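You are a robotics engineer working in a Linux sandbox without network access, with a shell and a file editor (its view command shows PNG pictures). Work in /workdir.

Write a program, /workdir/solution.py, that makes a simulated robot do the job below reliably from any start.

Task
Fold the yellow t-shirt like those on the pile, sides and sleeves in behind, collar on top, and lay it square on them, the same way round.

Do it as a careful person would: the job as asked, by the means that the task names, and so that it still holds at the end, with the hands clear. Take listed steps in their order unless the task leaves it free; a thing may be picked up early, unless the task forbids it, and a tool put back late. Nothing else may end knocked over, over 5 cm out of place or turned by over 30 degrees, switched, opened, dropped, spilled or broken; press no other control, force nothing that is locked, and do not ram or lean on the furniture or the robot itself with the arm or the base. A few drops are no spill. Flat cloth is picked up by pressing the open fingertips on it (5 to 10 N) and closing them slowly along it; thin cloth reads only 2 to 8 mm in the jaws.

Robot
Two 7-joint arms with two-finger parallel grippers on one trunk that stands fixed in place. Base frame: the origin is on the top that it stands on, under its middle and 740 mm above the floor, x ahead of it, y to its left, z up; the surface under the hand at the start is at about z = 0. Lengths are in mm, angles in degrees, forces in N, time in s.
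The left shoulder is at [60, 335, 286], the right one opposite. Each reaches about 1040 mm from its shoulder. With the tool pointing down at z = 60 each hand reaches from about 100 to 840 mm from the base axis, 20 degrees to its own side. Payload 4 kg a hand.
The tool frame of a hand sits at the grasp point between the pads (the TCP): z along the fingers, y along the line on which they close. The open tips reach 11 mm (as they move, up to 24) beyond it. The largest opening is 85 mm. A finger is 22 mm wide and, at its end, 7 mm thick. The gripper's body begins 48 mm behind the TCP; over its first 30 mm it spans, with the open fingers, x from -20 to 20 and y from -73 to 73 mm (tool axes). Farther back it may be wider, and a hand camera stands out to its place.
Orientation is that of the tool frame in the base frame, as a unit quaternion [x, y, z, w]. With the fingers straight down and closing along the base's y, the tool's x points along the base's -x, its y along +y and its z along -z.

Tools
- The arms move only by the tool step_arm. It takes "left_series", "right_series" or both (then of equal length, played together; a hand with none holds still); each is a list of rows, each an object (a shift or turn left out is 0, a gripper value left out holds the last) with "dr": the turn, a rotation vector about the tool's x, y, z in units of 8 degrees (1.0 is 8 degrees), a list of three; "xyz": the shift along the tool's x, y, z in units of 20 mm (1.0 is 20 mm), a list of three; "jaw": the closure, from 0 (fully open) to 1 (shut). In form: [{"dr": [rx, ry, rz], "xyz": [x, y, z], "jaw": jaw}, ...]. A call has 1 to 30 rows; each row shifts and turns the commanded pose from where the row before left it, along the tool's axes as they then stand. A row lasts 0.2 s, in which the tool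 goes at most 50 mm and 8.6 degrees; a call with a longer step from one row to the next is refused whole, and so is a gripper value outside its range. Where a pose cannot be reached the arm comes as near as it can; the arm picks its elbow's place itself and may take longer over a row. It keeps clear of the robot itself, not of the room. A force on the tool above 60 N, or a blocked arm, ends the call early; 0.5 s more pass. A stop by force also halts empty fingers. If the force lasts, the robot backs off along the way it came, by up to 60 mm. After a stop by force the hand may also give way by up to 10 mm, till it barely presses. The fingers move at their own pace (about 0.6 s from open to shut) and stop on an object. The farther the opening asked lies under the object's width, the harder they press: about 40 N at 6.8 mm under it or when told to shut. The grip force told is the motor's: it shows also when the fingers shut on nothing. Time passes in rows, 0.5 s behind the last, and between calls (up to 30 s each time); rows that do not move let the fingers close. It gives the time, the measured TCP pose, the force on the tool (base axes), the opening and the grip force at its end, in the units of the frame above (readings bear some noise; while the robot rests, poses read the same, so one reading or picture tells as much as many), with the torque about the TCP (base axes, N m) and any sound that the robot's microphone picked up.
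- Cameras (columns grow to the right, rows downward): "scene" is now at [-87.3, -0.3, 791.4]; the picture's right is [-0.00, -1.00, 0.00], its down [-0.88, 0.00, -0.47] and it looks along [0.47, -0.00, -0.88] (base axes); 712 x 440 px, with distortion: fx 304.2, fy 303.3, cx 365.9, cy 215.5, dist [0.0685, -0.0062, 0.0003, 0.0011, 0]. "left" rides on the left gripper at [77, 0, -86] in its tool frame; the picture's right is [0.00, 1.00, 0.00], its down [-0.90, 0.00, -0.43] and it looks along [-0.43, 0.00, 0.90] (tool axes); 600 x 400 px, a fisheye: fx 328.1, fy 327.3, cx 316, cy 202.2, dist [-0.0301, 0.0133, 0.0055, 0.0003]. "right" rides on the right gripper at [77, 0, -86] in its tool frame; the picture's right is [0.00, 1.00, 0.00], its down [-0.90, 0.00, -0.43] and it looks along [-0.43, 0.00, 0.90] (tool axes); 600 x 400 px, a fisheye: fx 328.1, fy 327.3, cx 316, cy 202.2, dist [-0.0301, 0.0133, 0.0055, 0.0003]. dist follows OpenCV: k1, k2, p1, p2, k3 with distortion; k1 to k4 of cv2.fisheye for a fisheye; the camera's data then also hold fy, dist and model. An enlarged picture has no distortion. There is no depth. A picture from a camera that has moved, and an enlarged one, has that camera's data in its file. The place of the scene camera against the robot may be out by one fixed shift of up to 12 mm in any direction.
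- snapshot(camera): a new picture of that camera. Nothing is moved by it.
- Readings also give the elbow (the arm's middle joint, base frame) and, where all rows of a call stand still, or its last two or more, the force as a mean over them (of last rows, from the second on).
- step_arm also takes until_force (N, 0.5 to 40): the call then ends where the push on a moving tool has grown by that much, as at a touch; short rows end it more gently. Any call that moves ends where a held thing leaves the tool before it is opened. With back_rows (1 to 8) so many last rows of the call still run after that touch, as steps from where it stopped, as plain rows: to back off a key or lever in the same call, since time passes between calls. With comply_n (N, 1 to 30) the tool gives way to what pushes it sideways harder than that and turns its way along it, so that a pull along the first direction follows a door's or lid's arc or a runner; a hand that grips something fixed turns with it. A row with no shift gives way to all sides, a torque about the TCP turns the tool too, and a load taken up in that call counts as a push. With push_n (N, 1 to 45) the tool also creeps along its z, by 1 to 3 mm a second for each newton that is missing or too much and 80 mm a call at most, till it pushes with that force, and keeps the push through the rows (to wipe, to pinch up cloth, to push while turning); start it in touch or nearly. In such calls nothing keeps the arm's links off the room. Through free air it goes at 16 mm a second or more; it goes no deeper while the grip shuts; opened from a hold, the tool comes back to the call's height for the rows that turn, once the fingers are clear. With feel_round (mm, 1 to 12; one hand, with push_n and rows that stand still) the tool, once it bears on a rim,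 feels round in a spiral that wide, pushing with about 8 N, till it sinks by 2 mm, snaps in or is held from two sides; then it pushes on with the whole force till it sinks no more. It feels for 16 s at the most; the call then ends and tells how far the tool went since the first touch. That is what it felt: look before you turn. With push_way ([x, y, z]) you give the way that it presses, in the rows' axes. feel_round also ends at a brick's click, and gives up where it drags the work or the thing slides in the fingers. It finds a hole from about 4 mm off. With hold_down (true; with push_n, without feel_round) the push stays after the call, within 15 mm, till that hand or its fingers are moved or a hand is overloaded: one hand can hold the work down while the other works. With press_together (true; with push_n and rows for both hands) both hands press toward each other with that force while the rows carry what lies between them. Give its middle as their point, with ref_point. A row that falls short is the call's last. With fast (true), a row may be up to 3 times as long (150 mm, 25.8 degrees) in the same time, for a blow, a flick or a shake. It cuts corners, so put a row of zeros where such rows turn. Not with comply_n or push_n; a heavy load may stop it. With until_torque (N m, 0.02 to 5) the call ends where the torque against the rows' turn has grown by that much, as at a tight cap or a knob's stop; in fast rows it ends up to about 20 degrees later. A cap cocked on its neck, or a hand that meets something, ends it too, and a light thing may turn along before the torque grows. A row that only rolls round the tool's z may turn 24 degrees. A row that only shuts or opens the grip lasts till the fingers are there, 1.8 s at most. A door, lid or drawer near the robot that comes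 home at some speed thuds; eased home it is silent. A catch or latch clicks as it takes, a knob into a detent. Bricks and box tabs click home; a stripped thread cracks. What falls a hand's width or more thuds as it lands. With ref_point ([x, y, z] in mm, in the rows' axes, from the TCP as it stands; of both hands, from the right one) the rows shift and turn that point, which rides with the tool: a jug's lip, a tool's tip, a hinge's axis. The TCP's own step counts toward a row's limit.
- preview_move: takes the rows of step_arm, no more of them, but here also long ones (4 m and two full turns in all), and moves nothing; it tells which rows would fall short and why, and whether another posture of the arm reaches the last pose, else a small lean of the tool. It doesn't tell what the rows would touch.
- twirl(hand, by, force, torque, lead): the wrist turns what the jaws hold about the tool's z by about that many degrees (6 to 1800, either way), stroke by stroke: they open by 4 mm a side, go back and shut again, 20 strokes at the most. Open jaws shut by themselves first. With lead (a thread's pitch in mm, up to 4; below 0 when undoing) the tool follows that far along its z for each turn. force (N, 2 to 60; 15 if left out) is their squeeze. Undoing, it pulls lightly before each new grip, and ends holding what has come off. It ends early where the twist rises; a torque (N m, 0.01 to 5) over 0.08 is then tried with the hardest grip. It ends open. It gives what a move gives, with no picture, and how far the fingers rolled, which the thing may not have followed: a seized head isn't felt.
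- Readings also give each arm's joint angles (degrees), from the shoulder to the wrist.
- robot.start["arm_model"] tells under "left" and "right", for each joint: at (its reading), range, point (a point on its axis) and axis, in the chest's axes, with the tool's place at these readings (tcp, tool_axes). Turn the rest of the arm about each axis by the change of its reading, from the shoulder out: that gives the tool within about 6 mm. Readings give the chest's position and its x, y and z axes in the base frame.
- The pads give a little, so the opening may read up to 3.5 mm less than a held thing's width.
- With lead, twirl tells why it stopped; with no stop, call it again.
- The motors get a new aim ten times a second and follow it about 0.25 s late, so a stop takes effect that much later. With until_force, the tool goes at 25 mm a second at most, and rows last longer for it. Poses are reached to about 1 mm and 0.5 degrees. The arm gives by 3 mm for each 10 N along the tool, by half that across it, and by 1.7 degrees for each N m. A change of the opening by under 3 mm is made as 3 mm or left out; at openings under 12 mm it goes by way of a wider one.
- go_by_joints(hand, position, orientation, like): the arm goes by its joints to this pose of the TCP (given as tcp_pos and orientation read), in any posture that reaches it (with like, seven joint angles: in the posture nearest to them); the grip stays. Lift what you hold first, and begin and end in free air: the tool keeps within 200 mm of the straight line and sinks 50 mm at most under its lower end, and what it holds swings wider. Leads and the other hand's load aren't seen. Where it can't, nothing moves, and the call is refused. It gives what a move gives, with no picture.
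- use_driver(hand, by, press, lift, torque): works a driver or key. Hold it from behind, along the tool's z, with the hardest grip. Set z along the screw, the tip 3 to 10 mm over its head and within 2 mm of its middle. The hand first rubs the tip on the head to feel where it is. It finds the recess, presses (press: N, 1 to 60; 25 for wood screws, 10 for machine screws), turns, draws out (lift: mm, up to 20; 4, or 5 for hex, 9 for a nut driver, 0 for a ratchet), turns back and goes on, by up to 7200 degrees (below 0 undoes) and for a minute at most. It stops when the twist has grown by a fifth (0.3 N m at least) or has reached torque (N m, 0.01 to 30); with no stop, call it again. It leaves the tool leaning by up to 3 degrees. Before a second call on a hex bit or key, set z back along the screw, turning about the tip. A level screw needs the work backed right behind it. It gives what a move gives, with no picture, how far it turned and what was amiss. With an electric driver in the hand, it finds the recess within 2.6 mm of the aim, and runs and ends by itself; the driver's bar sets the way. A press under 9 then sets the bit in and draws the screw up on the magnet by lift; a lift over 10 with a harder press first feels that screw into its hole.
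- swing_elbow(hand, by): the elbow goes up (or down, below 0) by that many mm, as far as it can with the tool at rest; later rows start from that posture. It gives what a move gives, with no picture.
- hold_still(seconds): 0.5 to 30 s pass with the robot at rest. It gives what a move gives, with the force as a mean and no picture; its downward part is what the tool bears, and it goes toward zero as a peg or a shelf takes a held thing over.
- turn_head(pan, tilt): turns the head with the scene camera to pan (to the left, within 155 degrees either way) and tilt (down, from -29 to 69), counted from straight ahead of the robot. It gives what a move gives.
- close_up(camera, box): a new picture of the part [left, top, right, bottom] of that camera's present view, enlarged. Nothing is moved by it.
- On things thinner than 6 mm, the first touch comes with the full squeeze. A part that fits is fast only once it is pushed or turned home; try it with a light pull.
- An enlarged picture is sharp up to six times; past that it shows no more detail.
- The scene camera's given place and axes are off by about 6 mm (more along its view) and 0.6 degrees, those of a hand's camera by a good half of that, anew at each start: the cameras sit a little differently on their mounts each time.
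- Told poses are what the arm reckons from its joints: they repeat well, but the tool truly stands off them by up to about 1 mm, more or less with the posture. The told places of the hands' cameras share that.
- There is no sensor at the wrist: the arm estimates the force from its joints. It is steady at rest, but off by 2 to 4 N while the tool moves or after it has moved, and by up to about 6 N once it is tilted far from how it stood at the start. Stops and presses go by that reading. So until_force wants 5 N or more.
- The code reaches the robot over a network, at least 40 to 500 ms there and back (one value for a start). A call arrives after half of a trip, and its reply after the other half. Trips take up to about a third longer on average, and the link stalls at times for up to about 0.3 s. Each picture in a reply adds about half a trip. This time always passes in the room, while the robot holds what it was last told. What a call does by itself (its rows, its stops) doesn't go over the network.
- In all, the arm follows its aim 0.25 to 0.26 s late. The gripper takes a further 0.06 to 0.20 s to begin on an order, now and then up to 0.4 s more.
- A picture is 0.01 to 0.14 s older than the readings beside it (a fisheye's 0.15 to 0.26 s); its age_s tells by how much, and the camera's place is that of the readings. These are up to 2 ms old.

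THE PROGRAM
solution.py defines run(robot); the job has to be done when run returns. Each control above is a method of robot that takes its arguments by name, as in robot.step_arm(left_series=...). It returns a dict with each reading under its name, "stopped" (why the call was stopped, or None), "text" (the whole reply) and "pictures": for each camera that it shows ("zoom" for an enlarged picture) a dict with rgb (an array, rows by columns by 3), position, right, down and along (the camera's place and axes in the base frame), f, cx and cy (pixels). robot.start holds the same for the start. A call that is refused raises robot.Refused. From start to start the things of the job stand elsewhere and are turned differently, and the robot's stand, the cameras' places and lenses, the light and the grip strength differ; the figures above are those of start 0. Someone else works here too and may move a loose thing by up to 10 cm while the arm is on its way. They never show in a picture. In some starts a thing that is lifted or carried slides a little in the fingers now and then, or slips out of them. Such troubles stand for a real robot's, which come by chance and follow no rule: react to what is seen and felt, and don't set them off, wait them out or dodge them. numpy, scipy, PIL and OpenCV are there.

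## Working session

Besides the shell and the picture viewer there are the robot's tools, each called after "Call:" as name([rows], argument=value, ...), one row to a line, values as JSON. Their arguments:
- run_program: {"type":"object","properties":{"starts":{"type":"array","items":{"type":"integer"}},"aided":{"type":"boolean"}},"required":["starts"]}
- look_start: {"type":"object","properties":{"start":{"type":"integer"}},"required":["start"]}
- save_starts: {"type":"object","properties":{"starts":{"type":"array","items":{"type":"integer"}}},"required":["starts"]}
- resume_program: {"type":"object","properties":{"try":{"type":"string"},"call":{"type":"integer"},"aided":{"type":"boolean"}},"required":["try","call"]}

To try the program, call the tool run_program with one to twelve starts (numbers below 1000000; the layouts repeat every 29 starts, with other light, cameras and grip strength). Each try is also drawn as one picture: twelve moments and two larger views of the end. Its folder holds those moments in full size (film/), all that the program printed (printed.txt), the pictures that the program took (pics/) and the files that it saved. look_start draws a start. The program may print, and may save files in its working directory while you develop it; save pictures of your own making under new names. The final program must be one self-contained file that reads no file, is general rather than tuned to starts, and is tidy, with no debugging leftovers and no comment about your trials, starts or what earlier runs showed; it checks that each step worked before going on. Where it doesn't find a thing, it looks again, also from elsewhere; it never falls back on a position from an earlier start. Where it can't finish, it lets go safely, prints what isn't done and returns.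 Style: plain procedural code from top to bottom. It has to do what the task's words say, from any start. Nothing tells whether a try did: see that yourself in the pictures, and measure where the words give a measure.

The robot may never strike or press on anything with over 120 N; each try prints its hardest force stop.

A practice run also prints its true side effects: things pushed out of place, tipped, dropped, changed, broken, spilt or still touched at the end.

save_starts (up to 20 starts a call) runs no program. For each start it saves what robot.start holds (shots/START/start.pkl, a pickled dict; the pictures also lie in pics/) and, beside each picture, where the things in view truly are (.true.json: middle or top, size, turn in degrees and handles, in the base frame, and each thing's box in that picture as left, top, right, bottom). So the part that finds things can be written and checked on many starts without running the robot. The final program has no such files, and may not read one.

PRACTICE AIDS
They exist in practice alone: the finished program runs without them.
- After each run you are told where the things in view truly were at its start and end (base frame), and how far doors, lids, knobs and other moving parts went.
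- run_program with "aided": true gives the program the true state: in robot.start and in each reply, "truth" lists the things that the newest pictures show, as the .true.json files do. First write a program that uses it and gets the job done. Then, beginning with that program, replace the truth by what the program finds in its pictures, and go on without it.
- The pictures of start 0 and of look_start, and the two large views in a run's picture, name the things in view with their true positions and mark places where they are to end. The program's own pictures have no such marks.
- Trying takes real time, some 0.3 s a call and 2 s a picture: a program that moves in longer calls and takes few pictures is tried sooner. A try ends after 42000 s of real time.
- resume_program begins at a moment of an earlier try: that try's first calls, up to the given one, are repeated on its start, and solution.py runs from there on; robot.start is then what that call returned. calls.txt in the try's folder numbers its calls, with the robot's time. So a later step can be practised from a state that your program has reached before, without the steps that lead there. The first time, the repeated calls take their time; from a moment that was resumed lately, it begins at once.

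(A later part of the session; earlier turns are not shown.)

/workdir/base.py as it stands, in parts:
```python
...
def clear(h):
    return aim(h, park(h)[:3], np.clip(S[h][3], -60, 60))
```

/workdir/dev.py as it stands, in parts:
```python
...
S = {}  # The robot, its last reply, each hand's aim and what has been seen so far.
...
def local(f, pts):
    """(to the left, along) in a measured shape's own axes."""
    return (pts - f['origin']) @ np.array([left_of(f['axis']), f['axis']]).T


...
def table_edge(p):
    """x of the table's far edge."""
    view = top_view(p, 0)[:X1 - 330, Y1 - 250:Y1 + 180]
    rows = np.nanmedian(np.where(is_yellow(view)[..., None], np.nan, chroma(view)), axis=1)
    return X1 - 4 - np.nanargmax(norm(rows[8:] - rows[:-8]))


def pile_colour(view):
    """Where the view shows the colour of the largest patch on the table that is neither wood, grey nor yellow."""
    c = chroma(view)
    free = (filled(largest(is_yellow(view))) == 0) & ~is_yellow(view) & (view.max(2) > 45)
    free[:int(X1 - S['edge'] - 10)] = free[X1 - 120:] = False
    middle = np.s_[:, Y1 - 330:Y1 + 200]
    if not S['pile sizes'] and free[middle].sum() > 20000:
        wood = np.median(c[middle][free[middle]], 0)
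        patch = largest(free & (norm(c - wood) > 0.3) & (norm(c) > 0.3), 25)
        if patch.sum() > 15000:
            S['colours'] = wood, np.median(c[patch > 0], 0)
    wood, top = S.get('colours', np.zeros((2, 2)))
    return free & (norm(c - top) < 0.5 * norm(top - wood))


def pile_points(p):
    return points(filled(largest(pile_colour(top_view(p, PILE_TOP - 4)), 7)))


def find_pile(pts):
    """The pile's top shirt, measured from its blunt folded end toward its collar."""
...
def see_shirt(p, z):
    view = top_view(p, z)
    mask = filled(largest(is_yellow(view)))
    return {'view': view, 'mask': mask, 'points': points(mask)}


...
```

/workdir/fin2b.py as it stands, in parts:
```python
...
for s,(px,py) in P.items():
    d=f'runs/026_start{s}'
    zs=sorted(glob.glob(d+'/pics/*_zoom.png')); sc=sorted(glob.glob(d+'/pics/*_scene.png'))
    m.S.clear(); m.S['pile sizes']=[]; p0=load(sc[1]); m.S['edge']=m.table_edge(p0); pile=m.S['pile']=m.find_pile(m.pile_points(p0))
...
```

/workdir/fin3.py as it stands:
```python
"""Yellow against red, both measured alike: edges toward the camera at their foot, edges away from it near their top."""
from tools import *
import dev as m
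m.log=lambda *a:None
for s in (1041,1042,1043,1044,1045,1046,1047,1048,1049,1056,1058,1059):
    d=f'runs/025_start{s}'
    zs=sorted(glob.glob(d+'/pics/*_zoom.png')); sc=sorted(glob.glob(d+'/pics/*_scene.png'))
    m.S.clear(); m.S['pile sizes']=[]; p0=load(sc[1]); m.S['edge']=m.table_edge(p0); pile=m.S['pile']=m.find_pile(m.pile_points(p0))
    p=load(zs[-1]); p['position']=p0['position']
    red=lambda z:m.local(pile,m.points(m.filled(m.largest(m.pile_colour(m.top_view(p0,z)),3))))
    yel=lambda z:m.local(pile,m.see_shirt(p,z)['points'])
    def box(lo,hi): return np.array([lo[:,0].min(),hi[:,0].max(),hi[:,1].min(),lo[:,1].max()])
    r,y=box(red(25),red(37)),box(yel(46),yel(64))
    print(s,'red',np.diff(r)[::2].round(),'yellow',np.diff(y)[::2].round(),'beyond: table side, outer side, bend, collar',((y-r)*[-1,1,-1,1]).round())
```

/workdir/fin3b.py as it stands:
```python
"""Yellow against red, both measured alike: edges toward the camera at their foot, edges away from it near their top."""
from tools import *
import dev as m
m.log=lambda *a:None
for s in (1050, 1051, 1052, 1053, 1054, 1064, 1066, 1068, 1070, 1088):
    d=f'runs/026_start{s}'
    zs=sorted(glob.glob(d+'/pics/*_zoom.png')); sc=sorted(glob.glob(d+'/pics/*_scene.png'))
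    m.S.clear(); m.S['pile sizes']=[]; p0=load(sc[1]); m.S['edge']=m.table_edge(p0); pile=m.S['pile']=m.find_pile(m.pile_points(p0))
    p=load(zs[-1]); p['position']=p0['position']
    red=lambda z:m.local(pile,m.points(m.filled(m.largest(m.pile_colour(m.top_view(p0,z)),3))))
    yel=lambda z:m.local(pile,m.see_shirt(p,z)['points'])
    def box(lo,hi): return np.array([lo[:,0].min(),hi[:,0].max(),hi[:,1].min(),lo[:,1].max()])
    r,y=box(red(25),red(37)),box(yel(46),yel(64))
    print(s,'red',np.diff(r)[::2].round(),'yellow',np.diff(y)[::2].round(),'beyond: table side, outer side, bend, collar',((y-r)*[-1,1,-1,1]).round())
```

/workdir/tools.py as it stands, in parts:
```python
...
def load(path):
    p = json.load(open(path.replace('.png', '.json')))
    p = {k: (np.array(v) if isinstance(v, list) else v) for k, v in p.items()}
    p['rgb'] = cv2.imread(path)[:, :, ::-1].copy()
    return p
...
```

View /workdir/v/a.jpg

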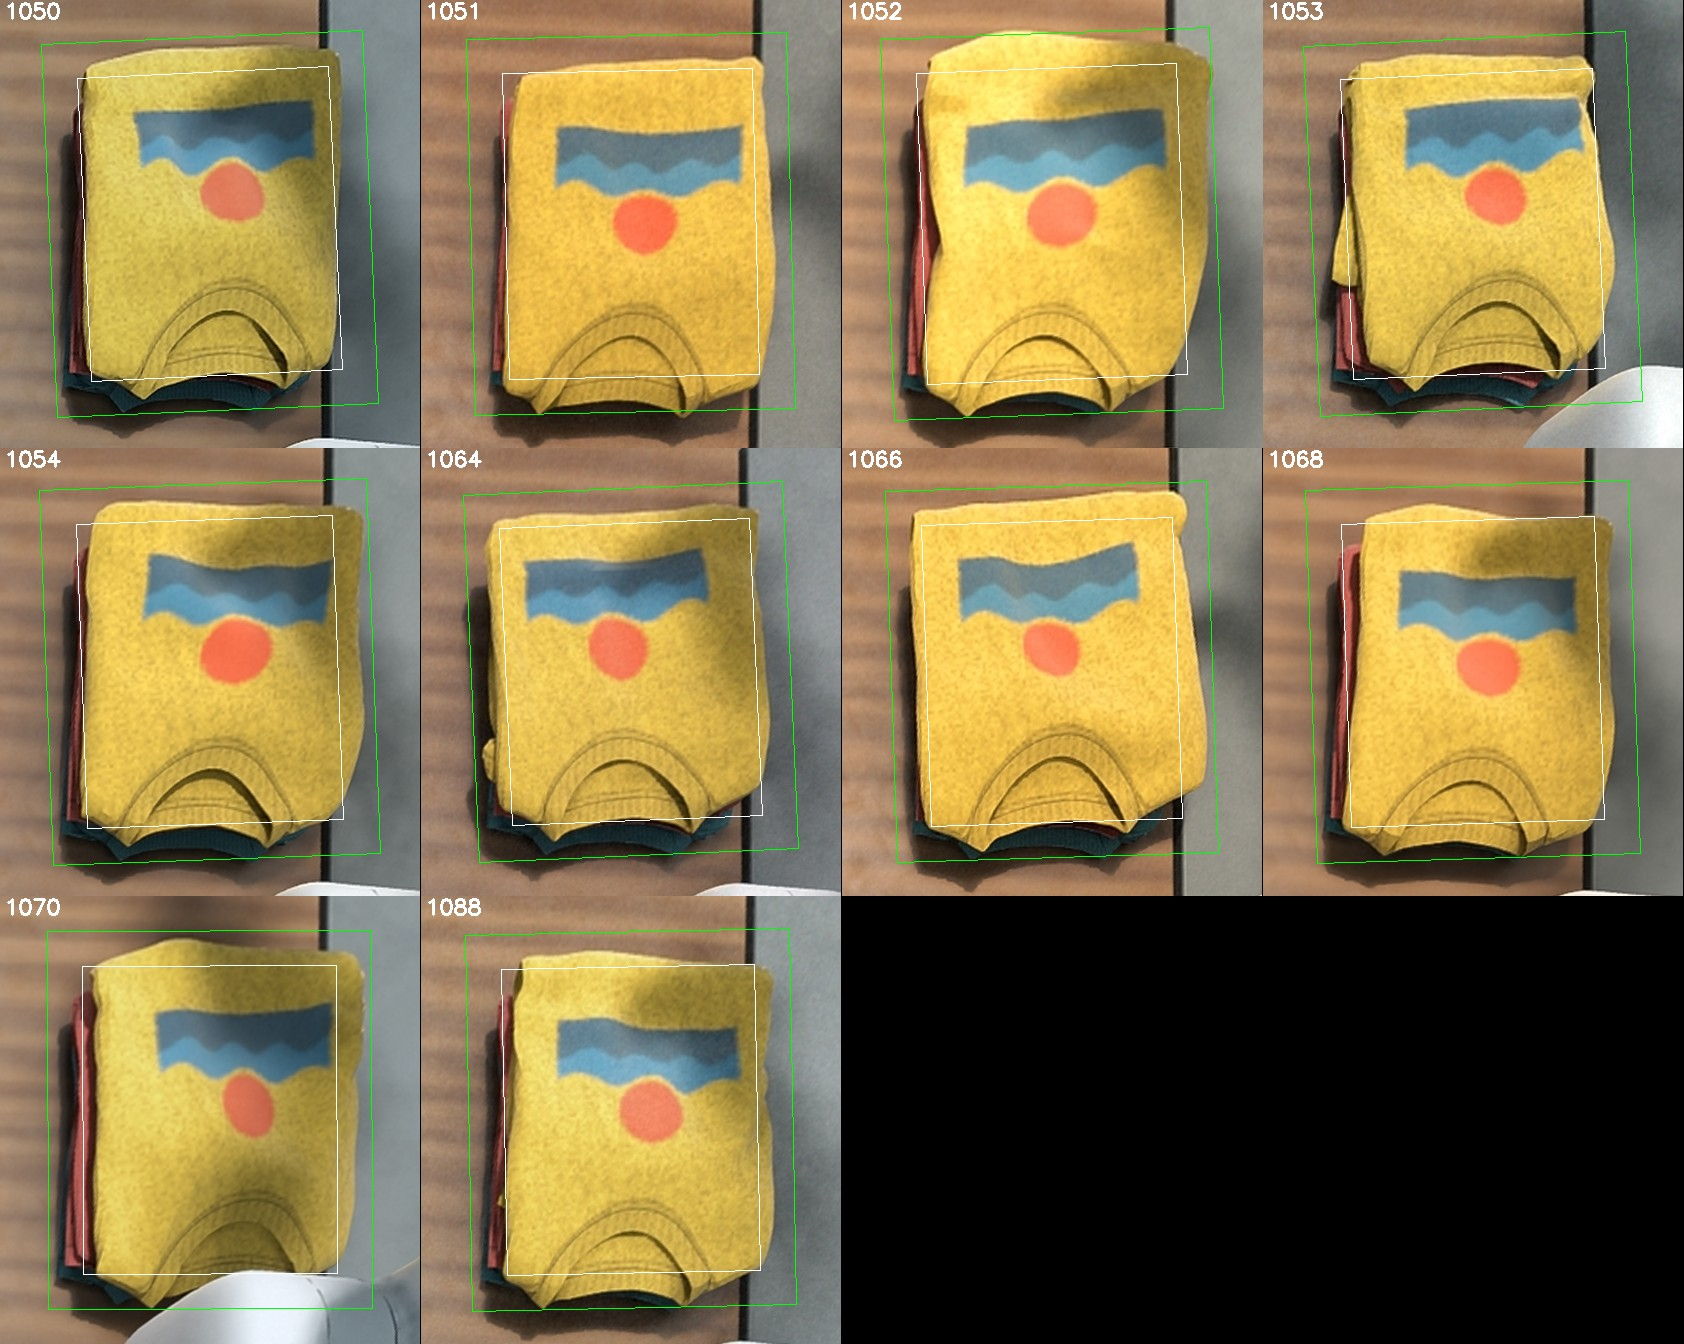

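View /workdir/v/b.jpg

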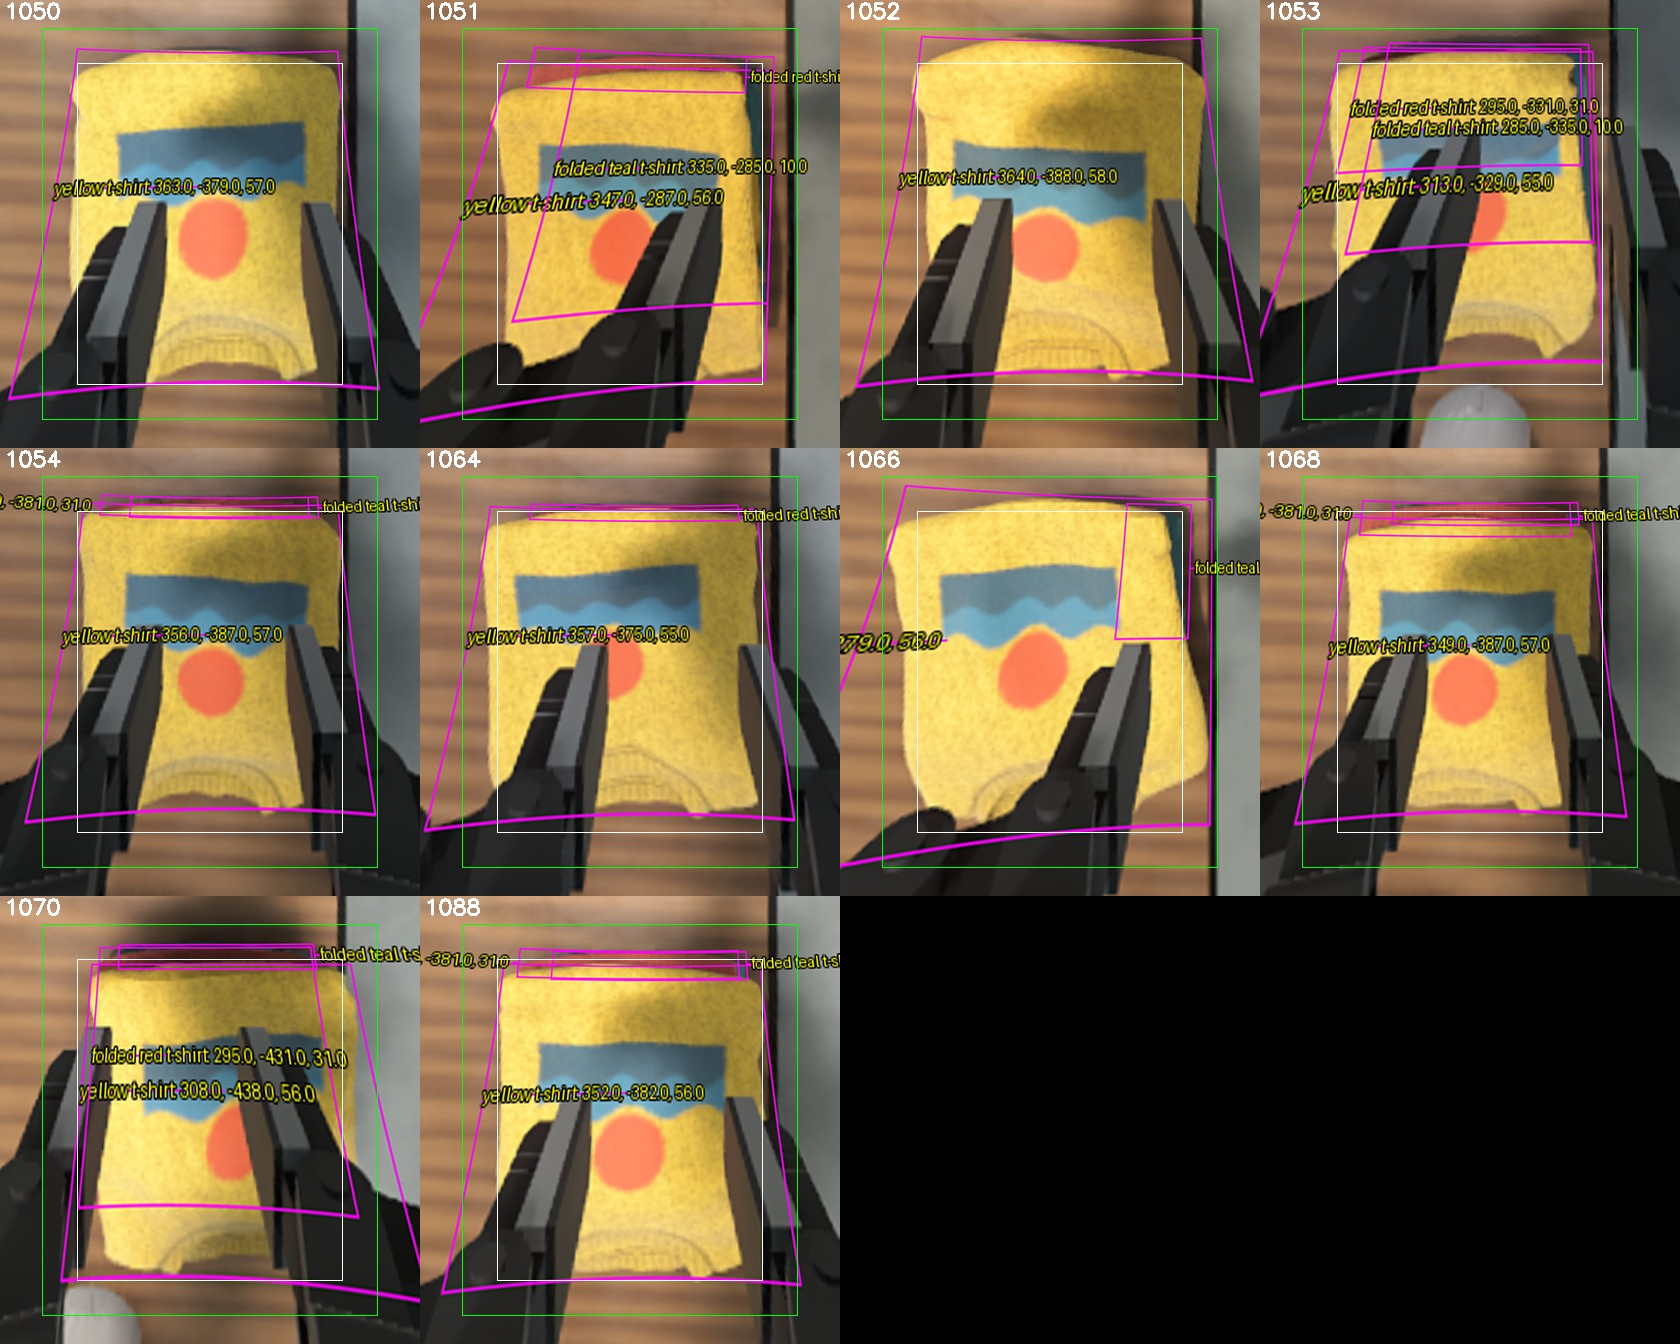

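```bash
cd /workdir; python - <<'E'
from tools import *
import dev as m
m.log=lambda *a:None
for s,(v0,v1) in ((1053,(100,155)),(1064,(150,190))):
    d=f'runs/026_start{s}'
    zs=sorted(glob.glob(d+'/pics/*_zoom.png')); sc=sorted(glob.glob(d+'/pics/*_scene.png'))
    m.S.clear(); m.S['pile sizes']=[]; p0=load(sc[1]); m.S['edge']=m.table_edge(p0); pile=m.find_pile(m.pile_points(p0))
    p=load(zs[-1])
    lo,hi=(m.local(pile,m.see_shirt(p,z)['points']) for z in (45,52))
    edge=lambda uv,a,b:uv[(uv[:,1]>a)&(uv[:,1]<b),0].min()
    print(s,'flap',round(edge(lo,v0,v1+10)),'edge before it',round(edge(hi,v0-50,v0-20)),'edge after it',round(edge(hi,v1+8,v1+18)))
E
grep -n -i -E "#D|open\(|truth|imwrite|pickle|import " solution.py; grep -n -E "# " solution.py | grep -v -- "-----" | cut -c1-170; md5sum solution.py; cp solution.py final_candidate.py.txt
```

```text
1053 flap -99 edge before it -86 edge after it -81
1064 flap -105 edge before it -102 edge after it -92
7:import cv2
8:import numpy as np
9:from scipy.spatial.transform import Rotation as Rot
11:S = {}  # The robot, its last reply, each hand's aim and what has been seen so far.
52:# An aim is [x, y, z, yaw, lean_x, lean_y]: yaw is the bearing of the hand camera's side, the lean swings the tips that way.
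57:# Balls (x, y, z, radius) in the tool's axes that enclose fingers, knuckles, palm, camera and wrist.
61:# The robot's mast and arm bases: (x, y, radius).
291:X1, Y1 = 700, 650  # The far left corner of the views from above.
293:# The flat shirt's body and the left armhole's seam on its back, as (to the left, along from the hem); its whole length.
535:    skew = along[1] - along[0] - 1.2 * aside  # What is left once the slant of the measured axes is taken off.
665:# How much further in and how much steeper a hand takes an edge once it has missed so many times.
706:    # Where a finger may come down on the pile, the hand stops above its top and feels its way down.
713:    # The tips reach further as they close, so the hand rises to keep their push even.
779:    # The arms must not cross, least of all the right under the left, whose elbow would give way toward the wall.
945:            # The cloth hangs straight if this hand leans against the lean that the other needs for its reach.
5a90e45ed85c3fbee5a9f2c43ac1bcb5  solution.py
```

Call:
run_program(starts=[1055,1057,1060,1061], aided=false)

```text
start 1055: the program ran to its end; ended at 332 s after 158 calls; force stops 0; side effects: none; picture: runs/027_start1055/film.png
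truly, at the start (base frame, mm): yellow t-shirt middle [252.0, 76.0, 26.0], its own corners (two of the hem, then the upper outer ends) [[234.0, 81.0, 1.0], [271.0, 26.0, 1.0], [294.0, -9.0, 5.0], [183.0, 146.0, 1.0]], the middle of its top edge [258.0, -39.0, 1.0], 24% lying open; folded red t-shirt middle [345.0, -281.0, 31.0], turned 91.0 degrees; folded teal t-shirt middle [335.0, -285.0, 10.0], turned 89.0 degrees
truly, at the end (base frame, mm): yellow t-shirt middle [351.0, -284.0, 57.0], its own corners (two of the hem, then the upper outer ends) [[282.0, -344.0, 56.0], [269.0, -244.0, 46.0], [291.0, -233.0, 55.0], [288.0, -350.0, 60.0]], the middle of its top edge [235.0, -287.0, 43.0], 29% lying open; folded red t-shirt middle [345.0, -281.0, 31.0], turned 91.0 degrees; folded teal t-shirt middle [335.0, -285.0, 10.0], turned 89.0 degrees
Trouble in folding its right side in: the last fold does not lie as it should
Done: the yellow shirt lies folded on the pile, collar up.

start 1057: the program ran to its end; ended at 231 s after 110 calls; force stops 0; side effects: none; picture: runs/027_start1057/film.png
truly, at the start (base frame, mm): yellow t-shirt middle [244.0, -35.0, 26.0], its own corners (two of the hem, then the upper outer ends) [[225.0, -31.0, 1.0], [266.0, -83.0, 1.0], [293.0, -116.0, 5.0], [169.0, 29.0, 1.0]], the middle of its top edge [259.0, -149.0, 1.0], 24% lying open; folded red t-shirt middle [345.0, -381.0, 31.0], turned 91.0 degrees; folded teal t-shirt middle [335.0, -385.0, 10.0], turned 89.0 degrees
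truly, at the end (base frame, mm): yellow t-shirt middle [366.0, -384.0, 59.0], its own corners (two of the hem, then the upper outer ends) [[273.0, -428.0, 51.0], [281.0, -344.0, 51.0], [319.0, -332.0, 66.0], [310.0, -450.0, 62.0]], the middle of its top edge [246.0, -380.0, 43.0], 26% lying open; folded red t-shirt middle [345.0, -381.0, 31.0], turned 91.0 degrees; folded teal t-shirt middle [335.0, -385.0, 10.0], turned 89.0 degrees
Done: the yellow shirt lies folded on the pile, collar up.

start 1060: the program ran to its end; ended at 217 s after 110 calls; force stops 0; side effects: none; picture: runs/027_start1060/film.png
truly, at the start (base frame, mm): yellow t-shirt middle [251.0, -34.0, 26.0], its own corners (two of the hem, then the upper outer ends) [[232.0, -36.0, 1.0], [286.0, -74.0, 1.0], [321.0, -98.0, 5.0], [160.0, 6.0, 1.0]], the middle of its top edge [298.0, -139.0, 1.0], 24% lying open; folded red t-shirt middle [345.0, -381.0, 31.0], turned 91.0 degrees; folded teal t-shirt middle [335.0, -385.0, 10.0], turned 89.0 degrees
truly, at the end (base frame, mm): yellow t-shirt middle [352.0, -382.0, 56.0], its own corners (two of the hem, then the upper outer ends) [[285.0, -431.0, 56.0], [267.0, -360.0, 48.0], [289.0, -357.0, 52.0], [307.0, -446.0, 67.0]], the middle of its top edge [232.0, -369.0, 43.0], 29% lying open; folded red t-shirt middle [345.0, -381.0, 31.0], turned 91.0 degrees; folded teal t-shirt middle [335.0, -385.0, 10.0], turned 89.0 degrees
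Done: the yellow shirt lies folded on the pile, collar up.

start 1061: the program ran to its end; ended at 253 s after 109 calls; force stops 0; side effects: none; picture: runs/027_start1061/film.png
truly, at the start (base frame, mm): yellow t-shirt middle [250.0, -25.0, 26.0], its own corners (two of the hem, then the upper outer ends) [[231.0, -25.0, 1.0], [284.0, -66.0, 1.0], [318.0, -91.0, 5.0], [161.0, 18.0, 1.0]], the middle of its top edge [294.0, -131.0, 1.0], 24% lying open; folded red t-shirt middle [345.0, -381.0, 31.0], turned 91.0 degrees; folded teal t-shirt middle [335.0, -385.0, 10.0], turned 89.0 degrees
truly, at the end (base frame, mm): yellow t-shirt middle [353.0, -382.0, 57.0], its own corners (two of the hem, then the upper outer ends) [[282.0, -442.0, 56.0], [280.0, -365.0, 49.0], [285.0, -329.0, 50.0], [301.0, -412.0, 45.0]], the middle of its top edge [231.0, -373.0, 43.0], 31% lying open; folded red t-shirt middle [345.0, -381.0, 31.0], turned 91.0 degrees; folded teal t-shirt middle [335.0, -385.0, 10.0], turned 89.0 degrees
Done: the yellow shirt lies folded on the pile, collar up.
```

```bash
cd /workdir; python - <<'E'
import re
T={1055:(345,-281,235,-287),1057:(345,-381,246,-380),1060:(345,-381,232,-369),1061:(345,-381,231,-373)}
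s=open('fin2.py').read().replace('025_','027_'); s=re.sub(r'P=\{.*\}','P='+repr({k:v[:2] for k,v in T.items()}),s); open('fin2b.py','w').write(s)
s=open('fin3.py').read().replace('025_','027_'); s=re.sub(r'for s in \(1041.*\):','for s in '+repr(tuple(T))+':',s); open('fin3b.py','w').write(s)
s=open('fin4.py').read().replace('025_','027_').replace('v/a.jpg','v/b.jpg'); s=re.sub(r'T=\{.*\}','T='+repr(T),s); open('fin4b.py','w').write(s)
E
python fin2b.py >/dev/null; python fin3b.py; python fin4b.py; python -c "
import cv2,numpy as np
cv2.imwrite('v/a.jpg',np.vstack([cv2.imread('v/a.jpg'),cv2.imread('v/b.jpg')]),[1,90])"; md5sum solution.py runs/027_start1055/solution.py runs/026_start1050/solution.py
```

```text
1055 red [186. 213.] yellow [195. 237.] beyond: table side, outer side, bend, collar [ 4.  6.  5. 20.]
1057 red [186. 213.] yellow [192. 233.] beyond: table side, outer side, bend, collar [ 1.  5. 11.  9.]
1060 red [186. 214.] yellow [196. 237.] beyond: table side, outer side, bend, collar [ 5.  5.  1. 22.]
1061 red [187. 215.] yellow [204. 247.] beyond: table side, outer side, bend, collar [ 7. 10.  7. 25.]
1055 (1000, 1280, 3) bend x 442.0 beyond -17.5 | collar back seen 223.0 true 235 tips nearer by 14.0 beyond 9.5 | length 221.0 vs 229
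1057 (1000, 1280, 3) bend x 457.0 beyond -2.5 | collar back seen 251.0 true 246 tips nearer by 16.0 beyond 0.5 | length 227.0 vs 229
1060 (1000, 1280, 3) bend x 452.0 beyond -7.5 | collar back seen 226.0 true 232 tips nearer by 14.0 beyond 12.5 | length 234.0 vs 229
1061 (1000, 1280, 3) bend x 443.0 beyond -16.5 | collar back seen 229.0 true 231 tips nearer by 13.0 beyond 12.5 | length 225.0 vs 229
5a90e45ed85c3fbee5a9f2c43ac1bcb5  solution.py
5a90e45ed85c3fbee5a9f2c43ac1bcb5  runs/027_start1055/solution.py
5a90e45ed85c3fbee5a9f2c43ac1bcb5  runs/026_start1050/solution.py
```

View /workdir/v/a.jpg

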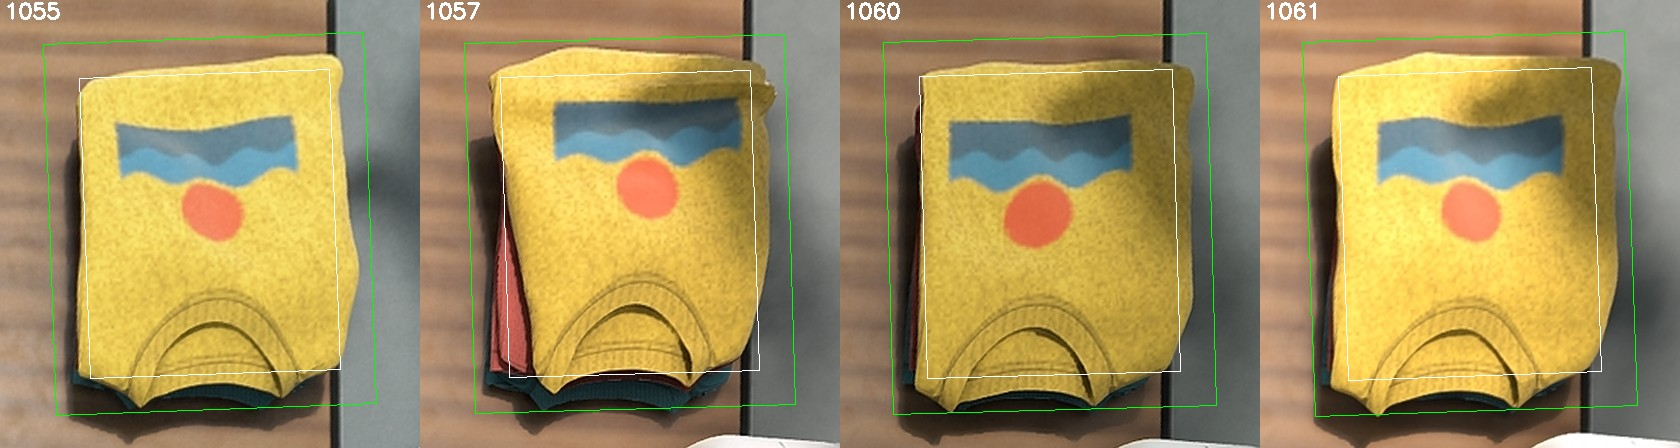

